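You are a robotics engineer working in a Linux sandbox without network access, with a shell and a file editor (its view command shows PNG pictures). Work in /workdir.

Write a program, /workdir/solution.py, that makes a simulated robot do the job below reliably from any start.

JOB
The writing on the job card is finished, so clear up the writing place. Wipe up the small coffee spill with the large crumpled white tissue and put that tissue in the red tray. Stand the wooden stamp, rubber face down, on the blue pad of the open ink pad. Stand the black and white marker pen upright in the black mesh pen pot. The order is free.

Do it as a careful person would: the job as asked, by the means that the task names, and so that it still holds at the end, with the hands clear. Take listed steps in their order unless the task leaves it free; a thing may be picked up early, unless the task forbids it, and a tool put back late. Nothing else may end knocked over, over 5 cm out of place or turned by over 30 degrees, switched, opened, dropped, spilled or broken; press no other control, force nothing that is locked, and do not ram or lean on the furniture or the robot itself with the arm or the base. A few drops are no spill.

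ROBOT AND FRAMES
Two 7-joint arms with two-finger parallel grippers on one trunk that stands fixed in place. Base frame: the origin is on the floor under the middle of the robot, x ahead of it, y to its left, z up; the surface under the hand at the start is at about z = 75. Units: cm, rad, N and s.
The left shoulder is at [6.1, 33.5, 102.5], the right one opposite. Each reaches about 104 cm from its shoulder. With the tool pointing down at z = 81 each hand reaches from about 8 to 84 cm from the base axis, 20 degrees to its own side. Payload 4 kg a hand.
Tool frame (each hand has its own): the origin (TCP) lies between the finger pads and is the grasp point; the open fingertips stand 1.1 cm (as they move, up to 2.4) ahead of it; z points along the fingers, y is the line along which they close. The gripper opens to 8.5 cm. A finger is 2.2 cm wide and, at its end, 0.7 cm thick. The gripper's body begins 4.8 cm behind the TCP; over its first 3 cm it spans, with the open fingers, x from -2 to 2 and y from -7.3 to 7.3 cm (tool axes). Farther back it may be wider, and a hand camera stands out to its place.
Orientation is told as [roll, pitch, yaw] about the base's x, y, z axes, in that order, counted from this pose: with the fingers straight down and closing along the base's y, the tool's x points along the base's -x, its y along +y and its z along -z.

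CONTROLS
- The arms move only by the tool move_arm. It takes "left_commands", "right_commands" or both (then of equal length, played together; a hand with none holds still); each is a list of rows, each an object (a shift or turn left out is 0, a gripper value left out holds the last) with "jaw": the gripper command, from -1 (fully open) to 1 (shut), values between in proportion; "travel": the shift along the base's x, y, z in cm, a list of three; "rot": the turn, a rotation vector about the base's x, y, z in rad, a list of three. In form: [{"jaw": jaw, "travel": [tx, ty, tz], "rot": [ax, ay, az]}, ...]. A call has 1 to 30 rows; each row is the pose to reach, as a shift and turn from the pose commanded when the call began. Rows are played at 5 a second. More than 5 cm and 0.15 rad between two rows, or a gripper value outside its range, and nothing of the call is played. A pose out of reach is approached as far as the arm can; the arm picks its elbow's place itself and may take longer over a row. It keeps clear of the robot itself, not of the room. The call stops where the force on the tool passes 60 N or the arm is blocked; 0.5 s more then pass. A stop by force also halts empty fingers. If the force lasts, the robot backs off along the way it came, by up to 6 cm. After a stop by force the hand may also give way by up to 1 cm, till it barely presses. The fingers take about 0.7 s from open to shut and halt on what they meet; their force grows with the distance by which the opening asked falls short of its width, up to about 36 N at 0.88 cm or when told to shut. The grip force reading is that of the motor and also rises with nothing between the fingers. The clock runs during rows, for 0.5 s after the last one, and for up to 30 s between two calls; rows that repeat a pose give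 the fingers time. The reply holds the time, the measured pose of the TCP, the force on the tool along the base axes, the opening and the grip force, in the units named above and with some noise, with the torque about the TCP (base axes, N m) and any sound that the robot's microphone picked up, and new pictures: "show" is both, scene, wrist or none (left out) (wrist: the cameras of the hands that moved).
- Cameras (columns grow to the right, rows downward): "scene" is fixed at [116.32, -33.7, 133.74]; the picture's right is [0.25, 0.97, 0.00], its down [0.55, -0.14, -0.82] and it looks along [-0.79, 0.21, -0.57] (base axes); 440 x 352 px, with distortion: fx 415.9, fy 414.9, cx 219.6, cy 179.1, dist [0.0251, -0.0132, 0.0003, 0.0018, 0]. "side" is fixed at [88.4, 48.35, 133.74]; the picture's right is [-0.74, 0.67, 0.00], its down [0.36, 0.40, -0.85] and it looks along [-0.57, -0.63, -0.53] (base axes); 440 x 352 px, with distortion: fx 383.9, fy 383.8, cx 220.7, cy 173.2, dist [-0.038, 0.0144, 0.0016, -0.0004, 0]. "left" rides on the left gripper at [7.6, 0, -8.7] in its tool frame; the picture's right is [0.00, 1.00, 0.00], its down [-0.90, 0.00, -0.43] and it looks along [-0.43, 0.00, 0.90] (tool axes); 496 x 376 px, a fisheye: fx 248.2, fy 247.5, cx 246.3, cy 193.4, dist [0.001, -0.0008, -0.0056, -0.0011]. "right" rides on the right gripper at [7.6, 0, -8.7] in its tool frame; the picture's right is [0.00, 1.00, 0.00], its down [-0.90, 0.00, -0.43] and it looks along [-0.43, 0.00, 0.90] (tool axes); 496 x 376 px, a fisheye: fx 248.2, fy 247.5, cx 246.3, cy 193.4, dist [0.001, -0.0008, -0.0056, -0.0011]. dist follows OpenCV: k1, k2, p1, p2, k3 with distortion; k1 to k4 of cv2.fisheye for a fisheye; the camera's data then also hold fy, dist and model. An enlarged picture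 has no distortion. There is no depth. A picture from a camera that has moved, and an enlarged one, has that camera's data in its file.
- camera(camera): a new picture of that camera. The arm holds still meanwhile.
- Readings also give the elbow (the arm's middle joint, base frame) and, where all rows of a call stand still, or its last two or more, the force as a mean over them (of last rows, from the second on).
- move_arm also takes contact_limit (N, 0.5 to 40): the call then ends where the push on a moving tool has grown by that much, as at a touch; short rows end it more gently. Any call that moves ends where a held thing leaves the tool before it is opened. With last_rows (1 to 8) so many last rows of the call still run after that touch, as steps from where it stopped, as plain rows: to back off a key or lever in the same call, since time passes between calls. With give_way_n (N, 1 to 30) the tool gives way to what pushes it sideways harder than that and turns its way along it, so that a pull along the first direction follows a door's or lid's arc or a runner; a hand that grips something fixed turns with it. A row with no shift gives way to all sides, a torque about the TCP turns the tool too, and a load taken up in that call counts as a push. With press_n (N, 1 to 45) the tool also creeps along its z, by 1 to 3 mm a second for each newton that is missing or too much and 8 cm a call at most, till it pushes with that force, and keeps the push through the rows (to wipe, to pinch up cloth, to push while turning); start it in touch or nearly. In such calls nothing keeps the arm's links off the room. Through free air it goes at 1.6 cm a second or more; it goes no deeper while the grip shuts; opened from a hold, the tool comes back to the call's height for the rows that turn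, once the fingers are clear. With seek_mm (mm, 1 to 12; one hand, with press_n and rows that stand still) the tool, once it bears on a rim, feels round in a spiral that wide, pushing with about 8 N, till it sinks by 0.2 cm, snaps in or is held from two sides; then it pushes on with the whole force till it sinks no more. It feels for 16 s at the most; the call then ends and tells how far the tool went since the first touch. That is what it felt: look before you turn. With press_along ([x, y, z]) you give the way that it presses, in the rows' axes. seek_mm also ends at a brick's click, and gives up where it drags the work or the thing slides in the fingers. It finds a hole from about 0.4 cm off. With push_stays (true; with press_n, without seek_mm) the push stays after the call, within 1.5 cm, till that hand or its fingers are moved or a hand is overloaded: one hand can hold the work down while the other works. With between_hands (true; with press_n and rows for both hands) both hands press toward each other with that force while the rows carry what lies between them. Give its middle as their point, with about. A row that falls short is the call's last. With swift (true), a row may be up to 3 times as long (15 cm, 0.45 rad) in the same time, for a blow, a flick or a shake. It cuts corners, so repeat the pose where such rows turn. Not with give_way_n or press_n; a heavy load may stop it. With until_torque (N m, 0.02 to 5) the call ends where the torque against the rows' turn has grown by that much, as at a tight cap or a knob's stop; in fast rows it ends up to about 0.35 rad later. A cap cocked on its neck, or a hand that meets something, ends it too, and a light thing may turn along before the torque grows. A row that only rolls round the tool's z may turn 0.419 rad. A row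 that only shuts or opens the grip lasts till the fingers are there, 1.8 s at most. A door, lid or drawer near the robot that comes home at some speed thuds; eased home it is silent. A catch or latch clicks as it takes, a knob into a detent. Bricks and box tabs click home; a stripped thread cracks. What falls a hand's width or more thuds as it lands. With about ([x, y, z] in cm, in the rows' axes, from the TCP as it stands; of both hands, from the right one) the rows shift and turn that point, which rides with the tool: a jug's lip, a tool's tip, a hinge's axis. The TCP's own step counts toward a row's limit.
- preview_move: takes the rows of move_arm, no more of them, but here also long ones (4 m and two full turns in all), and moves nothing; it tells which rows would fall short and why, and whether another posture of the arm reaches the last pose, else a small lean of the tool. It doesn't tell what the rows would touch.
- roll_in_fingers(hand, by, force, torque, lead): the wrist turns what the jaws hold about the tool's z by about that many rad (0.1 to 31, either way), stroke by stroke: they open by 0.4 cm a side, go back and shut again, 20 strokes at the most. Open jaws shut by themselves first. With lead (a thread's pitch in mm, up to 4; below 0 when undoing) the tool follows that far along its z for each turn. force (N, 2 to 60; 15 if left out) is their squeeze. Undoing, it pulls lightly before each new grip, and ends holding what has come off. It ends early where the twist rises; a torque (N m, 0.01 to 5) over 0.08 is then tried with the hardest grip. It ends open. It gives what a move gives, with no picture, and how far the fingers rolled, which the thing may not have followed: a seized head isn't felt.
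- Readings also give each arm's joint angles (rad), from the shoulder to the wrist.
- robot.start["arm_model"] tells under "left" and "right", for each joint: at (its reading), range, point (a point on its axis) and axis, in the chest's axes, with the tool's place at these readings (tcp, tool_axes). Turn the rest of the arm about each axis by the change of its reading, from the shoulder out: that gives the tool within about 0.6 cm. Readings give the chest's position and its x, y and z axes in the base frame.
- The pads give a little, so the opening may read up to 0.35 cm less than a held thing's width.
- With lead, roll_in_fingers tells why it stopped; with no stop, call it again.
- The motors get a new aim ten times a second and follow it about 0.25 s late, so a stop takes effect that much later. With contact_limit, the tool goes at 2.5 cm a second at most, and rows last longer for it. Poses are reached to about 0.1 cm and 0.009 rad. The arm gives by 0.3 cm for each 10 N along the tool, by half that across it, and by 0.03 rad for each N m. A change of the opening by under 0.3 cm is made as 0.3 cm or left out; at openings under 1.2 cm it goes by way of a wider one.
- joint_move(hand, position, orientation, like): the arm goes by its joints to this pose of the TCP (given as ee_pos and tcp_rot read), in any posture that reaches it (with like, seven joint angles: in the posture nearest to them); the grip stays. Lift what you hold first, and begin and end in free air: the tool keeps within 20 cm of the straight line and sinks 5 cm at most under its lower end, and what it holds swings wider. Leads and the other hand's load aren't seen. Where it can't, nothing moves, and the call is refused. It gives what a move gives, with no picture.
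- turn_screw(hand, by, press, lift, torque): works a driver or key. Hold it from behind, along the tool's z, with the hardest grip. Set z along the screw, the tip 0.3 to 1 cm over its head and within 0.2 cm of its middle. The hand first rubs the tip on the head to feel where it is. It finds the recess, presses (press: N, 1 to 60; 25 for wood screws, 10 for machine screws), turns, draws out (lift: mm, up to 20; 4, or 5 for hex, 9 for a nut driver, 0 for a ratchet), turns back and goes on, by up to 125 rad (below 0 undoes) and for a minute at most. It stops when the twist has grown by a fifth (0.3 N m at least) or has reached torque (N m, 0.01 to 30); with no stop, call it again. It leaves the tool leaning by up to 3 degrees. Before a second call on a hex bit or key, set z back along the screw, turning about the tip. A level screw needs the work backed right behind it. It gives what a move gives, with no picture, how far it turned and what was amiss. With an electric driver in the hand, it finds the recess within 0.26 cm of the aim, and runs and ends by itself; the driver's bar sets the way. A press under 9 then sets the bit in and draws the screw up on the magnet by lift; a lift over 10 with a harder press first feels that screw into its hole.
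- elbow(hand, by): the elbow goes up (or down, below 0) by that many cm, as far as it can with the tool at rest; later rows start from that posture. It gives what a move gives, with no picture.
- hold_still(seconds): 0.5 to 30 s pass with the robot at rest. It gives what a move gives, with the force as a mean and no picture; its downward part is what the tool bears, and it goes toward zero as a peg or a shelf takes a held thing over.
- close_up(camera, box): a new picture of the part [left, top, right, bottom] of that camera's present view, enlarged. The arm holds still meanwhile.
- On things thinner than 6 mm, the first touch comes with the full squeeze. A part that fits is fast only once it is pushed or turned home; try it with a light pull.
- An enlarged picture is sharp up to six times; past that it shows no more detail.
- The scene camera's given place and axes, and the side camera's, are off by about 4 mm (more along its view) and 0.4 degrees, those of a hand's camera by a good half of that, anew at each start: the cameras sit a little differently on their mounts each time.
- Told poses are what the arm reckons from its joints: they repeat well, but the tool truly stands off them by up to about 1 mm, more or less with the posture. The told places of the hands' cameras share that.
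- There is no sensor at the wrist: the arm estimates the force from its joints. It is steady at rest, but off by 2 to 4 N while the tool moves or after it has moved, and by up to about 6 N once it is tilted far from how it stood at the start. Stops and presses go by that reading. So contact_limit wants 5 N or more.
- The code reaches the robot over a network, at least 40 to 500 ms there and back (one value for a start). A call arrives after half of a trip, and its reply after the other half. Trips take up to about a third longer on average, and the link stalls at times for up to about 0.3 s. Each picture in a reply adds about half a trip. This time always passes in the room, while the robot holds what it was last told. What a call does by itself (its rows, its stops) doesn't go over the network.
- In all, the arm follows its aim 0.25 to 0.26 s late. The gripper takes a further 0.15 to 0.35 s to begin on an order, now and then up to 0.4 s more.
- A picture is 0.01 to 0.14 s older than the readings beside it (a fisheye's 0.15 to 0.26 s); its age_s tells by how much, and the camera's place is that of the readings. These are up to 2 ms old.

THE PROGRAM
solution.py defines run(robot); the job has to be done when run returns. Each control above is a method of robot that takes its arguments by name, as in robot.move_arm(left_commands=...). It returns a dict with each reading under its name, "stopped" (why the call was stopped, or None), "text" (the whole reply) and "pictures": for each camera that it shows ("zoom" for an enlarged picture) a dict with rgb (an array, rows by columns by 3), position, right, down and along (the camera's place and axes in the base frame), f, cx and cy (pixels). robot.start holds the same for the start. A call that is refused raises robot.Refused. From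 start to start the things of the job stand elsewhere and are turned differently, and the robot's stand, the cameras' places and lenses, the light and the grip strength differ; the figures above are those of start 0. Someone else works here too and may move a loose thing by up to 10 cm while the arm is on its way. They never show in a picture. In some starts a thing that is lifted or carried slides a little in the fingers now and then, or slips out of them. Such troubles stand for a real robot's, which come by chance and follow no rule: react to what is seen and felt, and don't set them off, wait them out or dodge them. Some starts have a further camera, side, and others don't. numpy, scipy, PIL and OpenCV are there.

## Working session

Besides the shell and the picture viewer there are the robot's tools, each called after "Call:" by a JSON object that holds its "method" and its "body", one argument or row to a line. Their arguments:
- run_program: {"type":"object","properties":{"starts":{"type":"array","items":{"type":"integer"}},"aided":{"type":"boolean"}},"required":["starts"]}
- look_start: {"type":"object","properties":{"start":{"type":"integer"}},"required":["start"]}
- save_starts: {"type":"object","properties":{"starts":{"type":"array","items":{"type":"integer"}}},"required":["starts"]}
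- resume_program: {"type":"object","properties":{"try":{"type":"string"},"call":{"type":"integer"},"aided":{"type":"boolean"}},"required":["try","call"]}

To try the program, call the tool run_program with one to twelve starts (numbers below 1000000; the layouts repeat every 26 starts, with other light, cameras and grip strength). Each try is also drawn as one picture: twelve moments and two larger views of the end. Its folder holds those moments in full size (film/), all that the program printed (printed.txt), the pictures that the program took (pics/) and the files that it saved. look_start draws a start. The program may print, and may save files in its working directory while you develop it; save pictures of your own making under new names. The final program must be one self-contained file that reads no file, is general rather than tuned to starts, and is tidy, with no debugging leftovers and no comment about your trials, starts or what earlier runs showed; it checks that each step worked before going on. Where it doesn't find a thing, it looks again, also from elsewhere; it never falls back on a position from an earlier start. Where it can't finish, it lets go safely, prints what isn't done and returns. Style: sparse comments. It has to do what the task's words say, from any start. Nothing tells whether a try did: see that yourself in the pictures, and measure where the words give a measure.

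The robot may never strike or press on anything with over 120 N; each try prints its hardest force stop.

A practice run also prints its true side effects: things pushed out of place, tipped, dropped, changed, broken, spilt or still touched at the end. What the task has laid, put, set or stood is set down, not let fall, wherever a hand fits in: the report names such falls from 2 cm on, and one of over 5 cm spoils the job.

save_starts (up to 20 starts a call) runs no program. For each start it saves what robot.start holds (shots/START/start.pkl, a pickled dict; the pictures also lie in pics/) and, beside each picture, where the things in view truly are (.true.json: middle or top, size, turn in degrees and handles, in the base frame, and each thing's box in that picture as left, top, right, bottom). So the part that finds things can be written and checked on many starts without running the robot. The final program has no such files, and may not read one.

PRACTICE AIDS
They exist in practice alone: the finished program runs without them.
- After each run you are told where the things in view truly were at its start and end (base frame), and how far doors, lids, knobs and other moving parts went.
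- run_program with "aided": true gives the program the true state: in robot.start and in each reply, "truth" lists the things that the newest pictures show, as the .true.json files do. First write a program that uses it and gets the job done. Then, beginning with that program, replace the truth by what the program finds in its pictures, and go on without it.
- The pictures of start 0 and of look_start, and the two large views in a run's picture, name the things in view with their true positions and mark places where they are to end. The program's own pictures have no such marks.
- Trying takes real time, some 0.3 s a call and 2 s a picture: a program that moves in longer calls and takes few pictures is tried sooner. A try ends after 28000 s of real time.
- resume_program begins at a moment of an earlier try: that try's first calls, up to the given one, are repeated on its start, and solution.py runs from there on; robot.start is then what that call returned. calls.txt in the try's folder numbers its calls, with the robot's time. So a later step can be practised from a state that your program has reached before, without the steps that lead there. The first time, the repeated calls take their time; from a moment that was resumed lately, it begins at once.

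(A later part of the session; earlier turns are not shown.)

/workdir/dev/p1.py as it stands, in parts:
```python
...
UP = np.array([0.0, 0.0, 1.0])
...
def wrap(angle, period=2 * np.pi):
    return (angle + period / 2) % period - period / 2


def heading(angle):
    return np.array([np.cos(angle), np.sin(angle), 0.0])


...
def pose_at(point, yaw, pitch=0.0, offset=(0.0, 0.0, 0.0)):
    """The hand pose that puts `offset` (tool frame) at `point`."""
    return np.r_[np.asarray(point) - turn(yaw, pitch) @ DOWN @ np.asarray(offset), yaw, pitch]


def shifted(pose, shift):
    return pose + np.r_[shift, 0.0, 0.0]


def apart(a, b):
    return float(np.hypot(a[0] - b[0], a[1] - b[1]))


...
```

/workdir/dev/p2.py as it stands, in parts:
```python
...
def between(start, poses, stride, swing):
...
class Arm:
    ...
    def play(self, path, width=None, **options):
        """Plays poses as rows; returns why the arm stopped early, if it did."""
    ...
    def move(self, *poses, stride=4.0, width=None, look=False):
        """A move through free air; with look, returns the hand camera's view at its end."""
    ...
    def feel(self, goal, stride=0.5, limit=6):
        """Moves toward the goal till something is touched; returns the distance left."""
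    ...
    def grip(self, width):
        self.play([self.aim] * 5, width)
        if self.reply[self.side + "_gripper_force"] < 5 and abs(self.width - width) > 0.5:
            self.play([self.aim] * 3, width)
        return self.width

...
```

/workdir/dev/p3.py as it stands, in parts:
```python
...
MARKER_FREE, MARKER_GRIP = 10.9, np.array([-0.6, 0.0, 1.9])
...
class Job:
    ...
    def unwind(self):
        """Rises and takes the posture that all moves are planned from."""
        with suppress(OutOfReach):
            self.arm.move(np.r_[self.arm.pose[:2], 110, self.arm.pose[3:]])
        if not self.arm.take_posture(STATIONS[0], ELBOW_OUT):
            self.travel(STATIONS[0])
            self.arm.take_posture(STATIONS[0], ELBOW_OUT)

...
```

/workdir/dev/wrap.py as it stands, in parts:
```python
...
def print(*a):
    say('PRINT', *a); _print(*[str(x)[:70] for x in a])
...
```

```bash
cd /workdir/dev && cat > e7.py <<'EOF'

def where(reply, name):
    for t in reply.get("truth", []):
        if t["name"] == name and "centre" in t: return t

MODES = {"A": (45, 4.15, 0), "B": (45, 0, 0), "C": (0, 4.15, 0), "E": (45, 4.15, 1.45)}

def run(robot):
    job = Job(robot); arm = job.arm
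    left = Arm(robot, "left"); left.move(np.r_[left.pose[:2], 112, 0, 0], np.array([38, 52, 112, 0.9, 0]))
    job.unwind()
    out = []; home = np.array(where(robot.start, "marker pen")["centre"])
    arm.move(np.r_[home[:2] - [0, 3], 100, -np.pi / 2, 0], width=5, look=True)
    for mode in "CBEA" * 5:
        pitch, off, w = MODES[mode]; pitch = np.radians(pitch)
        t = where(arm.reply, "marker pen")
        if not t or apart(t["centre"], home) > 9: out.append("lost"); break
        c, yaw = np.array(t["centre"]), wrap(np.radians(t["yaw"]), np.pi) % np.pi - np.pi
        pose = pose_at(c + off * heading(yaw), yaw, pitch, MARKER_GRIP if pitch else (0, 0, 1.7))
        arm.move(shifted(pose, 6 * UP), shifted(pose, 1.5 * UP), stride=3, width=4.2); arm.feel(pose); arm.grip(w)
        f = arm.reply["right_gripper_force"]; res = "."
        for k, (shift, stride) in enumerate((((0, 0, 3), 1), ((0, 0, 8), 3), ((0, -9, 8), 3), ((0, 0, 8), 3), ((0, 0, 2), 3))):
            stop = arm.play(between(arm.pose, [shifted(pose, np.array(shift))], stride, 0.1) * 1)
            if stop or arm.width < 1.55: res = f"SLIP{k}"; break
        else:
            arm.feel(shifted(pose, np.r_[home[:2] - c[:2], 0]))
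        arm.grip(4.2); arm.move(np.r_[arm.pose[:2], 90, arm.pose[3:]], stride=3, look=True)
        out.append(f"{mode}{f:.0f}{res}")
    print(*out)
EOF
cat p1.py p2.py p3.py e7.py > ../solution.py
```

```text
(no output)
```

Call:
{"method": "run_program", "body": {
  "starts": [52,62,55,63],
  "aided": true
}}

```text
start 52: the program ran to its end; ended at 395 s after 214 calls; force stops 0; side effects: none; picture: runs/031_start52/film.png
truly, at the start (base frame, cm): large crumpled tissue middle [60.1, 3.2, 76.3], its own corners [[65.7, 2.7, 77.1], [62.2, 1.9, 75.4], [55.2, 4.5, 75.0], [54.9, 4.6, 77.1]], 29% lying open; reject tray top [64.0, -39.2, 75.4], turned 0.0 degrees; rubber stamp middle [37.5, 11.5, 78.9], turned 76.0 degrees; ink pad top [50.3, -18.5, 76.4], turned 100.0 degrees; marker pen middle [50.0, 11.0, 75.9], turned 90.0 degrees; pen pot top [49.4, -41.0, 75.4], turned 133.0 degrees; pen pot middle [49.4, -41.0, 79.9], turned 133.0 degrees; packing carton right flap middle [67.3, -56.3, 86.3], turned to 5.0 degrees (shut -90.0, open 60.0); red reject tray middle [64.0, -39.2, 76.4], turned 0.0 degrees; white tub lid middle [80.0, -35.0, 82.9], turned 90.0 degrees; packing carton back flap middle [57.5, -70.5, 86.8], turned to 4.0 degrees (shut -90.0, open 60.0); white parts tub middle [80.0, -35.0, 79.0], turned 90.0 degrees; job card middle [50.0, 11.0, 75.0], turned -94.0 degrees; ink pad middle [46.7, -19.1, 75.8], turned 100.0 degrees; flask cup middle [79.0, 25.0, 98.2], turned 90.0 degrees; packing carton front flap middle [78.7, -69.4, 86.7], turned to 6.0 degrees (shut -90.0, open 60.0)
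truly, at the end (base frame, cm): large crumpled tissue middle [60.1, 3.2, 76.3], its own corners [[65.6, 2.8, 77.1], [62.3, 1.9, 75.4], [55.2, 4.6, 75.0], [54.8, 4.6, 77.1]], 28% lying open; reject tray top [64.0, -39.2, 75.4], turned 0.0 degrees; rubber stamp middle [37.5, 11.5, 78.9], turned 76.0 degrees; ink pad top [50.3, -18.5, 76.4], turned 100.0 degrees; marker pen middle [50.1, 11.0, 75.9], turned 93.0 degrees; pen pot top [49.4, -41.0, 75.4], turned 133.0 degrees; job card middle [50.0, 11.0, 75.0], turned -94.0 degrees; mug middle [74.0, 11.0, 79.7], turned -130.0 degrees; ink pad middle [46.7, -19.1, 75.8], turned 100.0 degrees; vacuum flask middle [79.0, 25.0, 87.6], turned 90.0 degrees; flask cup middle [79.0, 25.0, 98.2], turned 90.0 degrees; clear clip base middle [64.6, 43.1, 75.7], turned 179.0 degrees; clear clip base middle [64.0, 55.1, 75.6], turned 78.0 degrees; clear clip base middle [67.5, 44.2, 75.7], turned -53.0 degrees; clear clip base middle [64.2, 46.0, 75.6], turned -3.0 degrees
truly, parts that move: packing carton right flap turns from -90 (shut) to 60 (open) degrees: 5 at the start, 5 to 5 on the way, 5 at the end; packing carton back flap turns from -90 (shut) to 60 (open) degrees: 4 at the start, 4 to 4 on the way, 4 at the end; packing carton front flap turns from -90 (shut) to 60 (open) degrees: 6 at the start, 6 to 6 on the way, 6 at the end
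C40. B41. E19. A41. C40. B41. E19SLIP0 A40SLIP0 C41. B41. E19SLIP1 A40. C42. B41. E19. A41. C41. B41. E18. A40.

start 62: the program ran to its end; ended at 355 s after 218 calls; force stops 0; side effects: none; picture: runs/031_start62/film.png
truly, at the start (base frame, cm): large crumpled tissue middle [55.1, 3.1, 76.3], its own corners [[60.7, 2.7, 77.1], [57.2, 1.9, 75.4], [50.2, 4.5, 75.0], [49.9, 4.6, 77.1]], 29% lying open; reject tray top [55.1, -34.5, 75.4], turned -101.0 degrees; rubber stamp middle [32.5, -25.1, 78.9], turned 126.0 degrees; ink pad top [41.2, -8.3, 76.4], turned -119.0 degrees; marker pen middle [45.0, 11.0, 75.9], turned 90.0 degrees; pen pot top [43.4, -52.5, 75.4], turned 19.0 degrees; packing carton right flap middle [62.3, -56.3, 86.3], turned to 5.0 degrees (shut -90.0, open 60.0); red reject tray middle [55.1, -34.5, 76.4], turned -101.0 degrees; pen pot middle [43.4, -52.5, 79.9], turned 19.0 degrees; white tub lid middle [75.0, -35.0, 82.9], turned 90.0 degrees; flask cup middle [74.0, 25.0, 98.2], turned 90.0 degrees; mug middle [69.0, 11.0, 79.7], turned -130.0 degrees; white parts tub middle [75.0, -35.0, 79.0], turned 90.0 degrees; packing carton back flap middle [52.5, -70.5, 86.8], turned to 4.0 degrees (shut -90.0, open 60.0); ink pad middle [44.4, -10.1, 75.8], turned -119.0 degrees; job card middle [45.0, 11.0, 75.0], turned -94.0 degrees
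truly, at the end (base frame, cm): large crumpled tissue middle [55.0, 3.2, 76.3], its own corners [[60.6, 2.8, 77.1], [57.2, 1.9, 75.4], [50.2, 4.6, 75.0], [49.8, 4.5, 77.1]], 28% lying open; reject tray top [55.1, -34.5, 75.4], turned -101.0 degrees; rubber stamp middle [32.5, -25.1, 78.9], turned 126.0 degrees; ink pad top [41.2, -8.3, 76.4], turned -119.0 degrees; marker pen middle [45.1, 11.0, 75.9], turned 95.0 degrees; pen pot top [43.4, -52.5, 75.4], turned 19.0 degrees; job card middle [45.0, 11.0, 75.0], turned -94.0 degrees; ink pad middle [44.4, -10.1, 75.8], turned -119.0 degrees; mug middle [69.0, 11.0, 79.7], turned -130.0 degrees; vacuum flask middle [74.0, 25.0, 87.6], turned 90.0 degrees; flask cup middle [74.0, 25.0, 98.2], turned 90.0 degrees; clear clip base middle [59.0, 55.1, 75.6], turned 78.0 degrees; clear clip base middle [59.2, 46.0, 75.6], turned -3.0 degrees; clear clip base middle [59.6, 43.1, 75.7], turned 179.0 degrees; clear clip base middle [60.9, 53.5, 75.7], turned -86.0 degrees; clear clip base middle [61.1, 50.1, 75.7], turned -21.0 degrees
truly, parts that move: packing carton right flap turns from -90 (shut) to 60 (open) degrees: 5 at the start, 5 to 5 on the way, 5 at the end; packing carton back flap turns from -90 (shut) to 60 (open) degrees: 4 at the start, 4 to 4 on the way, 4 at the end; packing carton front flap turns from -90 (shut) to 60 (open) degrees: 6 at the start, 6 to 6 on the way, 6 at the end
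C41. B42. E20. A42SLIP1 C42. B42. E20. A42. C42. B42. E20. A42. C42. B42. E20SLIP1 A42. C42. B41. E20. A42.

start 55: the program ran to its end; ended at 357 s after 224 calls; force stops 0; side effects: none; picture: runs/031_start55/film.png
truly, at the start (base frame, cm): large crumpled tissue middle [60.1, 3.2, 76.3], its own corners [[65.7, 2.7, 77.1], [62.2, 1.9, 75.4], [55.2, 4.5, 75.0], [54.9, 4.6, 77.1]], 29% lying open; reject tray top [59.7, -41.5, 75.4], turned 77.0 degrees; rubber stamp middle [38.2, -8.0, 78.9], turned -43.0 degrees; ink pad top [36.2, -25.0, 76.4], turned -88.0 degrees; marker pen middle [50.0, 11.0, 75.9], turned 90.0 degrees; pen pot top [43.2, -44.5, 75.4], turned -154.0 degrees; job card middle [50.0, 11.0, 75.0], turned -94.0 degrees; pen pot middle [43.2, -44.5, 79.9], turned -154.0 degrees; ink pad middle [39.8, -24.9, 75.8], turned -88.0 degrees; red reject tray middle [59.7, -41.5, 76.4], turned 77.0 degrees; packing carton right flap middle [67.3, -56.3, 86.3], turned to 5.0 degrees (shut -90.0, open 60.0); white tub lid middle [80.0, -35.0, 82.9], turned 90.0 degrees; mug middle [74.0, 11.0, 79.7], turned -130.0 degrees
truly, at the end (base frame, cm): large crumpled tissue middle [60.0, 3.2, 76.3], its own corners [[65.6, 2.8, 77.1], [62.2, 1.9, 75.4], [55.2, 4.6, 75.0], [54.8, 4.5, 77.1]], 28% lying open; reject tray top [59.7, -41.5, 75.4], turned 77.0 degrees; rubber stamp middle [38.2, -8.0, 78.9], turned -43.0 degrees; ink pad top [36.2, -25.0, 76.4], turned -88.0 degrees; marker pen middle [50.1, 11.0, 75.9], turned 100.0 degrees; pen pot top [43.2, -44.5, 75.4], turned -154.0 degrees; job card middle [50.0, 11.0, 75.0], turned -94.0 degrees; mug middle [74.0, 11.0, 79.7], turned -130.0 degrees; vacuum flask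 middle [79.0, 25.0, 87.6], turned 90.0 degrees; flask cup middle [79.0, 25.0, 98.2], turned 90.0 degrees; ink pad middle [39.8, -24.9, 75.8], turned -88.0 degrees; clear clip base middle [64.6, 43.1, 75.7], turned 179.0 degrees; clear clip base middle [67.5, 44.2, 75.7], turned -53.0 degrees; clear clip base middle [64.2, 46.0, 75.6], turned -3.0 degrees; clear clip base middle [64.0, 55.1, 75.6], turned 78.0 degrees; wiping cloth middle [91.8, -4.8, 75.1], its own corners [[104.3, -14.6, 75.1], [101.8, 7.1, 75.1], [80.0, 4.6, 75.1], [82.5, -17.0, 75.1]], 100% lying open
truly, parts that move: packing carton right flap turns from -90 (shut) to 60 (open) degrees: 5 at the start, 5 to 5 on the way, 5 at the end; packing carton back flap turns from -90 (shut) to 60 (open) degrees: 4 at the start, 4 to 4 on the way, 4 at the end
C41. B41. E18. A41. C41. B41. E18. A41. C40. B40. E19. A41. C41. B41. E19. A41. C41. B41. E18. A41.

start 63: the program ran to its end; ended at 417 s after 221 calls; force stops 0; side effects: none; picture: runs/031_start63/film.png
truly, at the start (base frame, cm): large crumpled tissue middle [55.1, 3.1, 76.3], its own corners [[60.7, 2.7, 77.1], [57.2, 1.9, 75.4], [50.2, 4.5, 75.0], [49.9, 4.5, 77.1]], 29% lying open; reject tray top [54.4, -48.1, 75.4], turned 106.0 degrees; rubber stamp middle [31.9, -15.1, 78.9], turned 94.0 degrees; ink pad top [48.4, -17.8, 76.4], turned 86.0 degrees; marker pen middle [45.0, 11.0, 75.9], turned 90.0 degrees; pen pot top [38.0, -39.1, 75.4], turned 130.0 degrees; pen pot middle [38.0, -39.1, 79.9], turned 130.0 degrees; flask cup middle [74.0, 25.0, 98.2], turned 90.0 degrees; packing carton right flap middle [62.3, -56.4, 86.3], turned to 5.0 degrees (shut -90.0, open 60.0); packing carton back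 flap middle [52.5, -70.6, 86.8], turned to 4.0 degrees (shut -90.0, open 60.0); mug middle [69.0, 11.0, 79.7], turned -130.0 degrees; red reject tray middle [54.4, -48.1, 76.4], turned 106.0 degrees; job card middle [45.0, 11.0, 75.0], turned -94.0 degrees; vacuum flask middle [74.0, 25.0, 87.6], turned 90.0 degrees; ink pad middle [44.8, -17.6, 75.8], turned 86.0 degrees; white tub lid middle [75.0, -35.0, 82.9], turned 90.0 degrees
truly, at the end (base frame, cm): large crumpled tissue middle [55.0, 3.1, 76.3], its own corners [[60.6, 2.8, 77.2], [57.2, 1.9, 75.4], [50.2, 4.6, 75.0], [49.8, 4.5, 77.1]], 28% lying open; reject tray top [54.4, -48.1, 75.4], turned 106.0 degrees; rubber stamp middle [31.9, -15.1, 78.9], turned 94.0 degrees; ink pad top [48.4, -17.8, 76.4], turned 86.0 degrees; marker pen middle [45.2, 11.1, 75.9], turned 102.0 degrees; pen pot top [38.0, -39.1, 75.4], turned 130.0 degrees; job card middle [45.0, 11.0, 75.0], turned -94.0 degrees; mug middle [69.0, 11.0, 79.7], turned -130.0 degrees; ink pad middle [44.8, -17.6, 75.8], turned 86.0 degrees; vacuum flask middle [74.0, 25.0, 87.6], turned 90.0 degrees; flask cup middle [74.0, 25.0, 98.2], turned 90.0 degrees; clear clip base middle [59.0, 55.1, 75.6], turned 78.0 degrees; clear clip base middle [59.6, 43.1, 75.7], turned 179.0 degrees; clear clip base middle [59.2, 45.9, 75.6], turned -3.0 degrees; clear clip base middle [60.9, 53.4, 75.7], turned -86.0 degrees; clear clip base middle [61.1, 50.1, 75.7], turned -21.0 degrees
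truly, parts that move: packing carton right flap turns from -90 (shut) to 60 (open) degrees: 5 at the start, 5 to 5 on the way, 5 at the end; packing carton back flap turns from -90 (shut) to 60 (open) degrees: 4 at the start, 4 to 4 on the way, 4 at the end
C43. B43. E21. A43. C43. B43. E20SLIP0 A42. C43. B43. E21. A43. C43. B42. E21. A43. C42. B43. E16. A43.
```

```bash
cd /workdir/dev && cat > e7.py <<'EOF'

def where(reply, name):
    for t in reply.get("truth", []):
        if t["name"] == name and "centre" in t: return t

MODES = {"E": (45, 4.15, 0.0), "F": (45, 2.6, 0.16), "I": (45, 2.6, 0.0), "J": (45, 4.15, 0.16)}

def run(robot):
    job = Job(robot); arm = job.arm
    left = Arm(robot, "left"); left.move(np.r_[left.pose[:2], 112, 0, 0], np.array([38, 52, 112, 0.9, 0]))
    job.unwind()
    out = []; home = np.array(where(robot.start, "marker pen")["centre"])
    arm.move(np.r_[home[:2] - [0, 3], 100, -np.pi / 2, 0], width=5, look=True)
    for mode in "FIJE" * 8:
        pitch, off, deep = MODES[mode]; pitch = np.radians(pitch)
        t = where(arm.reply, "marker pen")
        if not t or apart(t["centre"], home) > 9: out.append("lost"); break
        c, yaw = np.array(t["centre"]), wrap(np.radians(t["yaw"]), np.pi) % np.pi - np.pi
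        pose = pose_at(c + off * heading(yaw) - deep * UP, yaw, pitch, MARKER_GRIP)
        arm.move(shifted(pose, 6 * UP), shifted(pose, 1.0 * UP), stride=3, width=3.2); arm.move(pose, pose, pose, stride=0.4); arm.grip(1.45)
        f = arm.reply["right_gripper_force"]; res = "."
        for k, (shift, stride) in enumerate((((0, 0, 3), 1), ((0, 0, 7), 3), ((0, -9, 7), 3), ((0, 0, 7), 3), ((0, 0, 3), 3))):
            stop = arm.play(between(arm.pose, [shifted(pose, np.array(shift))], stride, 0.1) + [shifted(pose, np.array(shift))] * 2 * (k == 4), **({"show": "wrist"} if k == 4 else {}))
            if stop or arm.width < 1.5: res = f"SLIP{k}"; break
        else:
            t = where(arm.reply, "marker pen"); res = f"{np.array(t['centre'])[2] - c[2] - (arm.pose[2] - pose[2]):.1f}"
            arm.move(np.r_[pose[:2] + home[:2] - c[:2], pose[2] + 0.2, -np.pi / 2, pitch], stride=1)
        arm.grip(3.2); arm.move(np.r_[arm.pose[:2], 88, arm.pose[3:]], stride=3, look=True)
        out.append(f"{mode}{res}")
    for m in MODES: print(m, *[o[1:].replace("0.", ".") for o in out if o[0] == m])
EOF
cat p1.py p2.py p3.py e7.py > ../solution.py
```

```text
(no output)
```

Call:
{"method": "run_program", "body": {
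  "starts": [52,62,58,71],
  "aided": true
}}

```text
start 52: the program ran to its end; ended at 629 s after 346 calls; force stops 0; side effects: none; picture: runs/032_start52/film.png
truly, at the start (base frame, cm): large crumpled tissue middle [60.1, 3.2, 76.3], its own corners [[65.7, 2.7, 77.1], [62.2, 1.9, 75.4], [55.2, 4.5, 75.0], [54.9, 4.6, 77.1]], 29% lying open; reject tray top [64.0, -39.2, 75.4], turned 0.0 degrees; rubber stamp middle [37.5, 11.5, 78.9], turned 76.0 degrees; ink pad top [50.3, -18.5, 76.4], turned 100.0 degrees; marker pen middle [50.0, 11.0, 75.9], turned 90.0 degrees; pen pot top [49.4, -41.0, 75.4], turned 133.0 degrees; pen pot middle [49.4, -41.0, 79.9], turned 133.0 degrees; packing carton right flap middle [67.3, -56.3, 86.3], turned to 5.0 degrees (shut -90.0, open 60.0); red reject tray middle [64.0, -39.2, 76.4], turned 0.0 degrees; white tub lid middle [80.0, -35.0, 82.9], turned 90.0 degrees; packing carton back flap middle [57.5, -70.5, 86.8], turned to 4.0 degrees (shut -90.0, open 60.0); white parts tub middle [80.0, -35.0, 79.0], turned 90.0 degrees; job card middle [50.0, 11.0, 75.0], turned -94.0 degrees; ink pad middle [46.7, -19.1, 75.8], turned 100.0 degrees; flask cup middle [79.0, 25.0, 98.2], turned 90.0 degrees; packing carton front flap middle [78.7, -69.4, 86.7], turned to 6.0 degrees (shut -90.0, open 60.0)
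truly, at the end (base frame, cm): large crumpled tissue middle [60.1, 3.2, 76.3], its own corners [[65.6, 2.8, 77.1], [62.3, 1.9, 75.4], [55.2, 4.6, 75.0], [54.8, 4.6, 77.1]], 28% lying open; reject tray top [64.0, -39.2, 75.4], turned 0.0 degrees; rubber stamp middle [37.5, 11.5, 78.9], turned 76.0 degrees; ink pad top [50.3, -18.5, 76.4], turned 100.0 degrees; marker pen middle [50.1, 10.8, 75.8], turned 91.0 degrees; pen pot top [49.4, -41.0, 75.4], turned 133.0 degrees; job card middle [50.2, 11.0, 75.0], turned -94.0 degrees; mug middle [74.0, 11.0, 79.7], turned -130.0 degrees; ink pad middle [46.7, -19.1, 75.8], turned 100.0 degrees; vacuum flask middle [79.0, 25.0, 87.6], turned 90.0 degrees; flask cup middle [79.0, 25.0, 98.2], turned 90.0 degrees; clear clip base middle [64.6, 43.1, 75.7], turned 179.0 degrees; clear clip base middle [67.5, 44.2, 75.7], turned -53.0 degrees; clear clip base middle [64.2, 46.0, 75.6], turned -3.0 degrees; clear clip base middle [64.0, 55.1, 75.6], turned 78.0 degrees; wiping cloth middle [91.8, -4.8, 75.1], its own corners [[104.3, -14.6, 75.1], [101.8, 7.1, 75.1], [80.0, 4.6, 75.1], [82.5, -17.0, 75.1]], 100% lying open
truly, parts that move: packing carton right flap turns from -90 (shut) to 60 (open) degrees: 5 at the start, 5 to 5 on the way, 5 at the end; packing carton back flap turns from -90 (shut) to 60 (open) degrees: 4 at the start, 4 to 4 on the way, 4 at the end; packing carton front flap turns from -90 (shut) to 60 (open) degrees: 6 at the start, 6 to 6 on the way, 6 at the end
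E -.1 SLIP0 .0 .0 .0 .0 .0 .0
F SLIP0 -.2 -.1 -.2 -.3 -.1 -.1 -.2
I -.3 -.1 -.0 .1 .0 .0 .0 -.0
J -.1 -.1 -.2 -.1 -.1 -.3 -.1 -.3

start 62: the program ran to its end; ended at 167 s after 101 calls; force stops 0; side effects: none; picture: runs/032_start62/film.png
truly, at the start (base frame, cm): large crumpled tissue middle [55.1, 3.1, 76.3], its own corners [[60.7, 2.7, 77.1], [57.2, 1.9, 75.4], [50.2, 4.5, 75.0], [49.9, 4.6, 77.1]], 29% lying open; reject tray top [55.1, -34.5, 75.4], turned -101.0 degrees; rubber stamp middle [32.5, -25.1, 78.9], turned 126.0 degrees; ink pad top [41.2, -8.3, 76.4], turned -119.0 degrees; marker pen middle [45.0, 11.0, 75.9], turned 90.0 degrees; pen pot top [43.4, -52.5, 75.4], turned 19.0 degrees; packing carton right flap middle [62.3, -56.3, 86.3], turned to 5.0 degrees (shut -90.0, open 60.0); red reject tray middle [55.1, -34.5, 76.4], turned -101.0 degrees; pen pot middle [43.4, -52.5, 79.9], turned 19.0 degrees; white tub lid middle [75.0, -35.0, 82.9], turned 90.0 degrees; flask cup middle [74.0, 25.0, 98.2], turned 90.0 degrees; mug middle [69.0, 11.0, 79.7], turned -130.0 degrees; white parts tub middle [75.0, -35.0, 79.0], turned 90.0 degrees; packing carton back flap middle [52.5, -70.5, 86.8], turned to 4.0 degrees (shut -90.0, open 60.0); ink pad middle [44.4, -10.1, 75.8], turned -119.0 degrees; job card middle [45.0, 11.0, 75.0], turned -94.0 degrees
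truly, at the end (base frame, cm): large crumpled tissue middle [55.1, 3.2, 76.3], its own corners [[60.7, 2.7, 77.1], [57.2, 1.9, 75.4], [50.2, 4.5, 75.0], [49.9, 4.6, 77.1]], 29% lying open; reject tray top [55.1, -34.5, 75.4], turned -101.0 degrees; rubber stamp middle [32.5, -25.1, 78.9], turned 126.0 degrees; ink pad top [41.2, -8.3, 76.4], turned -119.0 degrees; marker pen middle [45.3, 0.6, 76.8], turned 91.0 degrees; pen pot top [43.4, -52.5, 75.4], turned 19.0 degrees; ink pad middle [44.4, -10.1, 75.8], turned -119.0 degrees; job card middle [45.0, 11.0, 75.0], turned -94.0 degrees; mug middle [69.0, 11.0, 79.7], turned -130.0 degrees; red reject tray middle [55.1, -34.5, 76.4], turned -101.0 degrees; vacuum flask middle [74.0, 25.0, 87.6], turned 90.0 degrees; flask cup middle [74.0, 25.0, 98.2], turned 90.0 degrees; clear clip base middle [59.0, 55.1, 75.6], turned 78.0 degrees; clear clip base middle [59.2, 46.0, 75.6], turned -3.0 degrees; clear clip base middle [60.9, 53.5, 75.7], turned -86.0 degrees; clear clip base middle [61.1, 50.1, 75.7], turned -21.0 degrees
truly, parts that move: packing carton right flap turns from -90 (shut) to 60 (open) degrees: 5 at the start, 5 to 5 on the way, 5 at the end; packing carton back flap turns from -90 (shut) to 60 (open) degrees: 4 at the start, 4 to 4 on the way, 4 at the end; packing carton front flap turns from -90 (shut) to 60 (open) degrees: 6 at the start, 6 to 6 on the way, 6 at the end
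E -.2 -.0
F -.0 -.2 SLIP3
I .0 .0
J -.2 -.0

start 58: the program ran to its end; ended at 172 s after 96 calls; force stops 0; side effects: none; picture: runs/032_start58/film.png
truly, at the start (base frame, cm): large crumpled tissue middle [50.1, 3.1, 76.3], its own corners [[55.7, 2.7, 77.1], [52.2, 1.9, 75.4], [45.2, 4.5, 75.0], [44.9, 4.5, 77.1]], 29% lying open; reject tray top [54.1, -36.7, 75.4], turned 31.0 degrees; rubber stamp middle [28.1, -7.3, 78.9], turned 114.0 degrees; ink pad top [41.0, -14.5, 76.4], turned -36.0 degrees; marker pen middle [40.0, 11.0, 75.9], turned 90.0 degrees; pen pot top [27.8, -44.5, 75.4], turned -18.0 degrees; packing carton right flap middle [57.3, -56.4, 86.3], turned to 5.0 degrees (shut -90.0, open 60.0); flask cup middle [69.0, 25.0, 98.2], turned 90.0 degrees; packing carton back flap middle [47.5, -70.6, 86.8], turned to 4.0 degrees (shut -90.0, open 60.0); mug middle [64.0, 11.0, 79.7], turned -130.0 degrees; red reject tray middle [54.1, -36.7, 76.4], turned 31.0 degrees; pen pot middle [27.8, -44.5, 79.9], turned -18.0 degrees; vacuum flask middle [69.0, 25.0, 87.6], turned 90.0 degrees; white tub lid middle [70.0, -35.0, 82.9], turned 90.0 degrees; packing carton front flap middle [68.7, -69.4, 86.7], turned to 6.0 degrees (shut -90.0, open 60.0); job card middle [40.0, 11.0, 75.0], turned -94.0 degrees
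truly, at the end (base frame, cm): large crumpled tissue middle [50.1, 3.1, 76.3], its own corners [[55.7, 2.7, 77.1], [52.2, 1.9, 75.4], [45.2, 4.5, 75.0], [44.9, 4.6, 77.1]], 28% lying open; reject tray top [54.1, -36.7, 75.4], turned 31.0 degrees; rubber stamp middle [28.1, -7.3, 78.9], turned 114.0 degrees; ink pad top [41.0, -14.5, 76.4], turned -36.0 degrees; marker pen middle [36.8, 1.4, 75.9], turned 78.0 degrees; pen pot top [27.8, -44.5, 75.4], turned -18.0 degrees; ink pad middle [43.1, -11.6, 75.8], turned -36.0 degrees; job card middle [40.0, 11.0, 75.0], turned -94.0 degrees; mug middle [64.0, 11.0, 79.7], turned -130.0 degrees; vacuum flask middle [69.0, 25.0, 87.6], turned 90.0 degrees; clear clip base middle [54.0, 55.1, 75.6], turned 78.0 degrees; red reject tray middle [54.1, -36.7, 76.4], turned 31.0 degrees; clear clip base middle [54.2, 45.9, 75.6], turned -3.0 degrees; flask cup middle [69.0, 25.0, 98.2], turned 90.0 degrees; clear clip base middle [55.9, 53.4, 75.7], turned -86.0 degrees; clear clip base middle [56.1, 50.1, 75.7], turned -21.0 degrees
truly, parts that move: packing carton right flap turns from -90 (shut) to 60 (open) degrees: 5 at the start, 5 to 5 on the way, 5 at the end; packing carton back flap turns from -90 (shut) to 60 (open) degrees: 4 at the start, 4 to 4 on the way, 4 at the end; packing carton front flap turns from -90 (shut) to 60 (open) degrees: 6 at the start, 6 to 6 on the way, 6 at the end
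E SLIP1 .1
F .0 -.2 SLIP2
I -.1 .0
J -.0 .0

start 71: the program ran to its end; ended at 708 s after 328 calls; force stops 0; side effects: none; picture: runs/032_start71/film.png
truly, at the start (base frame, cm): large crumpled tissue middle [55.1, 8.1, 76.3], its own corners [[60.7, 7.7, 77.1], [57.2, 6.9, 75.4], [50.2, 9.5, 75.0], [49.9, 9.6, 77.1]], 29% lying open; reject tray top [57.8, -30.0, 75.4], turned -136.0 degrees; rubber stamp middle [34.6, 7.8, 78.9], turned 50.0 degrees; ink pad top [31.8, -27.9, 76.4], turned 2.0 degrees; marker pen middle [45.0, 16.0, 75.9], turned 90.0 degrees; pen pot top [43.7, -41.8, 75.4], turned -5.0 degrees; packing carton right flap middle [62.3, -51.3, 86.3], turned to 5.0 degrees (shut -90.0, open 60.0); pen pot middle [43.7, -41.8, 79.9], turned -5.0 degrees; red reject tray middle [57.8, -30.0, 76.4], turned -136.0 degrees; white tub lid middle [75.0, -30.0, 82.9], turned 90.0 degrees; packing carton back flap middle [52.5, -65.5, 86.8], turned to 4.0 degrees (shut -90.0, open 60.0); job card middle [45.0, 16.0, 75.0], turned -94.0 degrees; ink pad middle [31.6, -24.3, 75.8], turned 2.0 degrees; white parts tub middle [75.0, -30.0, 79.0], turned 90.0 degrees; flask cup middle [74.0, 30.0, 98.2], turned 90.0 degrees; packing carton front flap middle [73.7, -64.4, 86.7], turned to 6.0 degrees (shut -90.0, open 60.0)
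truly, at the end (base frame, cm): large crumpled tissue middle [55.0, 8.2, 76.3], its own corners [[60.6, 7.8, 77.1], [57.2, 6.9, 75.4], [50.2, 9.6, 75.0], [49.8, 9.5, 77.1]], 28% lying open; reject tray top [57.8, -30.0, 75.4], turned -136.0 degrees; rubber stamp middle [34.6, 7.8, 78.9], turned 50.0 degrees; ink pad top [31.8, -27.9, 76.4], turned 2.0 degrees; marker pen middle [45.2, 15.6, 76.0], turned 90.0 degrees; pen pot top [43.7, -41.8, 75.4], turned -5.0 degrees; job card middle [45.0, 16.0, 75.0], turned -94.0 degrees; mug middle [69.0, 16.0, 79.7], turned -130.0 degrees; vacuum flask middle [74.0, 30.0, 87.6], turned 90.0 degrees; flask cup middle [74.0, 30.0, 98.2], turned 90.0 degrees; ink pad middle [31.6, -24.3, 75.8], turned 2.0 degrees; clear clip base middle [59.2, 51.0, 75.6], turned -3.0 degrees; clear clip base middle [59.6, 48.1, 75.7], turned 179.0 degrees; clear clip base middle [59.0, 60.1, 75.6], turned 78.0 degrees; clear clip base middle [61.1, 55.1, 75.7], turned -21.0 degrees; clear clip base middle [61.5, 52.5, 75.7], turned 175.0 degrees
truly, parts that move: packing carton right flap turns from -90 (shut) to 60 (open) degrees: 5 at the start, 5 to 5 on the way, 5 at the end; packing carton back flap turns from -90 (shut) to 60 (open) degrees: 4 at the start, 4 to 4 on the way, 4 at the end; packing carton front flap turns from -90 (shut) to 60 (open) degrees: 6 at the start, 6 to 6 on the way, 6 at the end
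E .0 .0 -.5 -.4 -.1 .0 -.2 SLIP0
F .1 -.2 .0 .0 SLIP0 .0 .0 .0
I SLIP0 .0 -.1 .0 -.3 -.1 .0 .0
J SLIP1 -.5 -.1 SLIP1 SLIP0 -.3 .0 -.2
```

```bash
cd /workdir/dev && cat > e7.py <<'EOF'

def where(reply, name):
    for t in reply.get("truth", []):
        if t["name"] == name and "centre" in t: return t

MODES = {"A": (45, 4.15), "K": (45, 1.0), "G": (22, 4.15)}

def run(robot):
    job = Job(robot); arm = job.arm
    left = Arm(robot, "left"); left.move(np.r_[left.pose[:2], 112, 0, 0], np.array([38, 52, 112, 0.9, 0]))
    job.unwind()
    out = []; home = np.array(where(robot.start, "marker pen")["centre"])
    arm.move(np.r_[home[:2] - [0, 3], 100, -np.pi / 2, 0], width=5, look=True)
    for mode in "KGA" * 16:
        pitch, off = MODES[mode]; pitch = np.radians(pitch)
        t = where(arm.reply, "marker pen")
        if not t or apart(t["centre"], home) > 9: out.append("lost"); break
        c, yaw = np.array(t["centre"]), wrap(np.radians(t["yaw"]), np.pi) % np.pi - np.pi
        pose = pose_at(c + off * heading(yaw), yaw, pitch, MARKER_GRIP)
        arm.play(between(arm.pose, [shifted(pose, 4 * UP), shifted(pose, 1.0 * UP)], 3, 0.1) + [shifted(pose, 0.5 * UP), pose, pose], 3.2); arm.grip(0)
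        res = "."
        for k, (shift, stride) in enumerate((((0, 0, 3), 1), ((0, 0, 8), 3), ((0, -2, 5), 1.5))):
            stop = arm.play(between(arm.pose, [shifted(pose, np.array(shift))], stride, 0.1))
            if stop or arm.width < 1.5: res = f"S{k}"; break
        else:
            arm.move(np.r_[pose[:2] + home[:2] - c[:2], pose[2] + 0.2, -np.pi / 2, pitch], stride=1.5)
            if arm.width < 1.5: res = "S3"
        arm.play([arm.aim] * 4 + between(arm.pose, [shifted(arm.pose, 6 * UP)], 2, 0.1) + [shifted(arm.pose, 6 * UP)] * 2, 3.2, show="wrist")
        out.append(f"{mode}{res}")
    for m in MODES: print(m, "".join(o[1:] for o in out if o[0] == m))
EOF
cat p1.py p2.py p3.py e7.py > ../solution.py
```

```text
(no output)
```

Call:
{"method": "run_program", "body": {
  "starts": [52,71,55,53],
  "aided": true
}}

```text
start 52: the program ran to its end; ended at 647 s after 328 calls; force stops 0; side effects: none; picture: runs/033_start52/film.png
truly, at the start (base frame, cm): large crumpled tissue middle [60.1, 3.2, 76.3], its own corners [[65.7, 2.7, 77.1], [62.2, 1.9, 75.4], [55.2, 4.5, 75.0], [54.9, 4.6, 77.1]], 29% lying open; reject tray top [64.0, -39.2, 75.4], turned 0.0 degrees; rubber stamp middle [37.5, 11.5, 78.9], turned 76.0 degrees; ink pad top [50.3, -18.5, 76.4], turned 100.0 degrees; marker pen middle [50.0, 11.0, 75.9], turned 90.0 degrees; pen pot top [49.4, -41.0, 75.4], turned 133.0 degrees; pen pot middle [49.4, -41.0, 79.9], turned 133.0 degrees; packing carton right flap middle [67.3, -56.3, 86.3], turned to 5.0 degrees (shut -90.0, open 60.0); red reject tray middle [64.0, -39.2, 76.4], turned 0.0 degrees; white tub lid middle [80.0, -35.0, 82.9], turned 90.0 degrees; packing carton back flap middle [57.5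, -70.5, 86.8], turned to 4.0 degrees (shut -90.0, open 60.0); white parts tub middle [80.0, -35.0, 79.0], turned 90.0 degrees; job card middle [50.0, 11.0, 75.0], turned -94.0 degrees; ink pad middle [46.7, -19.1, 75.8], turned 100.0 degrees; flask cup middle [79.0, 25.0, 98.2], turned 90.0 degrees; packing carton front flap middle [78.7, -69.4, 86.7], turned to 6.0 degrees (shut -90.0, open 60.0)
truly, at the end (base frame, cm): large crumpled tissue middle [60.0, 3.1, 76.3], its own corners [[65.6, 2.8, 77.1], [62.3, 1.9, 75.4], [55.2, 4.6, 75.0], [54.8, 4.4, 77.1]], 28% lying open; reject tray top [64.0, -39.2, 75.4], turned 0.0 degrees; rubber stamp middle [37.5, 11.5, 78.9], turned 76.0 degrees; ink pad top [50.3, -18.5, 76.4], turned 100.0 degrees; marker pen middle [50.1, 11.0, 75.9], turned 91.0 degrees; pen pot top [49.4, -41.0, 75.4], turned 133.0 degrees; job card middle [50.0, 12.8, 75.0], turned -94.0 degrees; mug middle [74.0, 11.0, 79.7], turned -130.0 degrees; ink pad middle [46.7, -19.1, 75.8], turned 100.0 degrees; vacuum flask middle [79.0, 25.0, 87.6], turned 90.0 degrees; flask cup middle [79.0, 25.0, 98.2], turned 90.0 degrees; clear clip base middle [64.6, 43.1, 75.7], turned 179.0 degrees; clear clip base middle [67.5, 44.2, 75.7], turned -53.0 degrees; clear clip base middle [64.2, 46.0, 75.6], turned -3.0 degrees; wiping cloth middle [91.8, -4.8, 75.1], its own corners [[104.3, -14.6, 75.1], [101.8, 7.1, 75.1], [80.0, 4.6, 75.1], [82.5, -17.0, 75.1]], 100% lying open; clear clip base middle [64.0, 55.1, 75.6], turned 78.0 degrees
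truly, parts that move: packing carton right flap turns from -90 (shut) to 60 (open) degrees: 5 at the start, 5 to 5 on the way, 5 at the end; packing carton back flap turns from -90 (shut) to 60 (open) degrees: 4 at the start, 4 to 4 on the way, 4 at the end; packing carton front flap turns from -90 (shut) to 60 (open) degrees: 6 at the start, 6 to 6 on the way, 6 at the end
A .S0....S0.....S2...
K .............S0..
G .........S1......

start 71: the program ran to its end; ended at 655 s after 320 calls; force stops 0; side effects: none; picture: runs/033_start71/film.png
truly, at the start (base frame, cm): large crumpled tissue middle [55.1, 8.1, 76.3], its own corners [[60.7, 7.7, 77.1], [57.2, 6.9, 75.4], [50.2, 9.5, 75.0], [49.9, 9.6, 77.1]], 29% lying open; reject tray top [57.8, -30.0, 75.4], turned -136.0 degrees; rubber stamp middle [34.6, 7.8, 78.9], turned 50.0 degrees; ink pad top [31.8, -27.9, 76.4], turned 2.0 degrees; marker pen middle [45.0, 16.0, 75.9], turned 90.0 degrees; pen pot top [43.7, -41.8, 75.4], turned -5.0 degrees; packing carton right flap middle [62.3, -51.3, 86.3], turned to 5.0 degrees (shut -90.0, open 60.0); pen pot middle [43.7, -41.8, 79.9], turned -5.0 degrees; red reject tray middle [57.8, -30.0, 76.4], turned -136.0 degrees; white tub lid middle [75.0, -30.0, 82.9], turned 90.0 degrees; packing carton back flap middle [52.5, -65.5, 86.8], turned to 4.0 degrees (shut -90.0, open 60.0); job card middle [45.0, 16.0, 75.0], turned -94.0 degrees; ink pad middle [31.6, -24.3, 75.8], turned 2.0 degrees; white parts tub middle [75.0, -30.0, 79.0], turned 90.0 degrees; flask cup middle [74.0, 30.0, 98.2], turned 90.0 degrees; packing carton front flap middle [73.7, -64.4, 86.7], turned to 6.0 degrees (shut -90.0, open 60.0)
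truly, at the end (base frame, cm): large crumpled tissue middle [55.1, 8.2, 76.3], its own corners [[60.6, 7.8, 77.1], [57.2, 6.9, 75.4], [50.2, 9.5, 75.0], [49.8, 9.5, 77.1]], 28% lying open; reject tray top [57.8, -30.0, 75.4], turned -136.0 degrees; rubber stamp middle [34.6, 7.8, 78.9], turned 50.0 degrees; ink pad top [31.8, -27.9, 76.4], turned 2.0 degrees; marker pen middle [45.2, 15.9, 76.0], turned 89.0 degrees; pen pot top [43.7, -41.8, 75.4], turned -5.0 degrees; job card middle [45.0, 16.0, 75.0], turned -94.0 degrees; mug middle [69.0, 16.0, 79.7], turned -130.0 degrees; vacuum flask middle [74.0, 30.0, 87.6], turned 90.0 degrees; flask cup middle [74.0, 30.0, 98.2], turned 90.0 degrees; ink pad middle [31.6, -24.3, 75.8], turned 2.0 degrees; clear clip base middle [59.6, 48.1, 75.7], turned 179.0 degrees; clear clip base middle [59.2, 51.0, 75.6], turned -3.0 degrees; clear clip base middle [59.0, 60.1, 75.6], turned 78.0 degrees; clear clip base middle [61.1, 55.1, 75.7], turned -21.0 degrees; clear clip base middle [61.5, 52.5, 75.7], turned 175.0 degrees
truly, parts that move: packing carton right flap turns from -90 (shut) to 60 (open) degrees: 5 at the start, 5 to 5 on the way, 5 at the end; packing carton back flap turns from -90 (shut) to 60 (open) degrees: 4 at the start, 4 to 4 on the way, 4 at the end; packing carton front flap turns from -90 (shut) to 60 (open) degrees: 6 at the start, 6 to 6 on the way, 6 at the end
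A ..S1.S1.S0..S0S1....S0
K ...S1............
G .............S0..

start 55: the program ran to its end; ended at 589 s after 340 calls; force stops 0; side effects: none; picture: runs/033_start55/film.png
truly, at the start (base frame, cm): large crumpled tissue middle [60.1, 3.2, 76.3], its own corners [[65.7, 2.7, 77.1], [62.2, 1.9, 75.4], [55.2, 4.5, 75.0], [54.9, 4.6, 77.1]], 29% lying open; reject tray top [59.7, -41.5, 75.4], turned 77.0 degrees; rubber stamp middle [38.2, -8.0, 78.9], turned -43.0 degrees; ink pad top [36.2, -25.0, 76.4], turned -88.0 degrees; marker pen middle [50.0, 11.0, 75.9], turned 90.0 degrees; pen pot top [43.2, -44.5, 75.4], turned -154.0 degrees; job card middle [50.0, 11.0, 75.0], turned -94.0 degrees; pen pot middle [43.2, -44.5, 79.9], turned -154.0 degrees; ink pad middle [39.8, -24.9, 75.8], turned -88.0 degrees; red reject tray middle [59.7, -41.5, 76.4], turned 77.0 degrees; packing carton right flap middle [67.3, -56.3, 86.3], turned to 5.0 degrees (shut -90.0, open 60.0); white tub lid middle [80.0, -35.0, 82.9], turned 90.0 degrees; mug middle [74.0, 11.0, 79.7], turned -130.0 degrees
truly, at the end (base frame, cm): large crumpled tissue middle [60.0, 3.2, 76.3], its own corners [[65.6, 2.9, 77.2], [62.3, 1.9, 75.4], [55.2, 4.6, 75.0], [54.7, 4.4, 77.1]], 28% lying open; reject tray top [59.7, -41.5, 75.4], turned 77.0 degrees; rubber stamp middle [38.2, -8.0, 78.9], turned -43.0 degrees; ink pad top [36.2, -25.0, 76.4], turned -88.0 degrees; marker pen middle [50.0, 11.0, 75.9], turned 91.0 degrees; pen pot top [43.2, -44.5, 75.4], turned -154.0 degrees; job card middle [50.0, 11.0, 75.0], turned -94.0 degrees; mug middle [74.0, 11.0, 79.7], turned -130.0 degrees; ink pad middle [39.8, -24.9, 75.8], turned -88.0 degrees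; vacuum flask middle [79.0, 25.0, 87.6], turned 90.0 degrees; flask cup middle [79.0, 25.0, 98.2], turned 90.0 degrees; clear clip base middle [64.6, 43.1, 75.7], turned 179.0 degrees; clear clip base middle [67.5, 44.2, 75.7], turned -53.0 degrees; clear clip base middle [64.2, 46.0, 75.6], turned -3.0 degrees; wiping cloth middle [91.8, -4.8, 75.1], its own corners [[104.3, -14.6, 75.1], [101.8, 7.1, 75.1], [80.0, 4.6, 75.1], [82.5, -17.0, 75.1]], 100% lying open; clear clip base middle [64.0, 55.1, 75.6], turned 78.0 degrees
truly, parts that move: packing carton right flap turns from -90 (shut) to 60 (open) degrees: 5 at the start, 5 to 5 on the way, 5 at the end; packing carton back flap turns from -90 (shut) to 60 (open) degrees: 4 at the start, 4 to 4 on the way, 4 at the end
A ................
K ................
G ................

start 53: the program ran to its end; ended at 576 s after 329 calls; force stops 0; side effects: none; picture: runs/033_start53/film.png
truly, at the start (base frame, cm): large crumpled tissue middle [55.1, 3.1, 76.3], its own corners [[60.7, 2.7, 77.1], [57.2, 1.9, 75.4], [50.2, 4.5, 75.0], [49.9, 4.6, 77.1]], 29% lying open; reject tray top [62.7, -47.6, 75.4], turned -6.0 degrees; rubber stamp middle [31.5, -12.2, 78.9], turned 178.0 degrees; ink pad top [43.9, -21.8, 76.4], turned 0.0 degrees; marker pen middle [45.0, 11.0, 75.9], turned 90.0 degrees; pen pot top [38.8, -37.9, 75.4], turned 33.0 degrees; pen pot middle [38.8, -37.9, 79.9], turned 33.0 degrees; job card middle [45.0, 11.0, 75.0], turned -94.0 degrees; flask cup middle [74.0, 25.0, 98.2], turned 90.0 degrees; ink pad middle [43.9, -18.2, 75.8], turned 0.0 degrees; packing carton right flap middle [62.3, -56.3, 86.3], turned to 5.0 degrees (shut -90.0, open 60.0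); mug middle [69.0, 11.0, 79.7], turned -130.0 degrees; vacuum flask middle [74.0, 25.0, 87.6], turned 90.0 degrees; white tub lid middle [75.0, -35.0, 82.9], turned 90.0 degrees; red reject tray middle [62.7, -47.6, 76.4], turned -6.0 degrees; white parts tub middle [75.0, -35.0, 79.0], turned 90.0 degrees
truly, at the end (base frame, cm): large crumpled tissue middle [55.0, 3.2, 76.3], its own corners [[60.6, 2.8, 77.2], [57.3, 1.9, 75.4], [50.2, 4.6, 75.0], [49.8, 4.5, 77.1]], 28% lying open; reject tray top [62.7, -47.6, 75.4], turned -6.0 degrees; rubber stamp middle [31.5, -12.2, 78.9], turned 178.0 degrees; ink pad top [43.9, -21.8, 76.4], turned 0.0 degrees; marker pen middle [45.2, 11.1, 75.9], turned 90.0 degrees; pen pot top [38.8, -37.9, 75.4], turned 33.0 degrees; job card middle [45.0, 11.0, 75.0], turned -94.0 degrees; mug middle [69.0, 11.0, 79.7], turned -130.0 degrees; ink pad middle [43.9, -18.2, 75.8], turned 0.0 degrees; vacuum flask middle [74.0, 25.0, 87.6], turned 90.0 degrees; flask cup middle [74.0, 25.0, 98.2], turned 90.0 degrees; clear clip base middle [59.6, 43.1, 75.7], turned 179.0 degrees; clear clip base middle [59.0, 55.1, 75.6], turned 78.0 degrees; clear clip base middle [59.2, 46.0, 75.6], turned -3.0 degrees; clear clip base middle [62.5, 44.2, 75.7], turned -53.0 degrees; clear clip base middle [60.9, 53.5, 75.7], turned -86.0 degrees
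truly, parts that move: packing carton right flap turns from -90 (shut) to 60 (open) degrees: 5 at the start, 5 to 5 on the way, 5 at the end; packing carton back flap turns from -90 (shut) to 60 (open) degrees: 4 at the start, 4 to 4 on the way, 4 at the end
A ....S0.S0.........
K ................
G ........S0S1......
```

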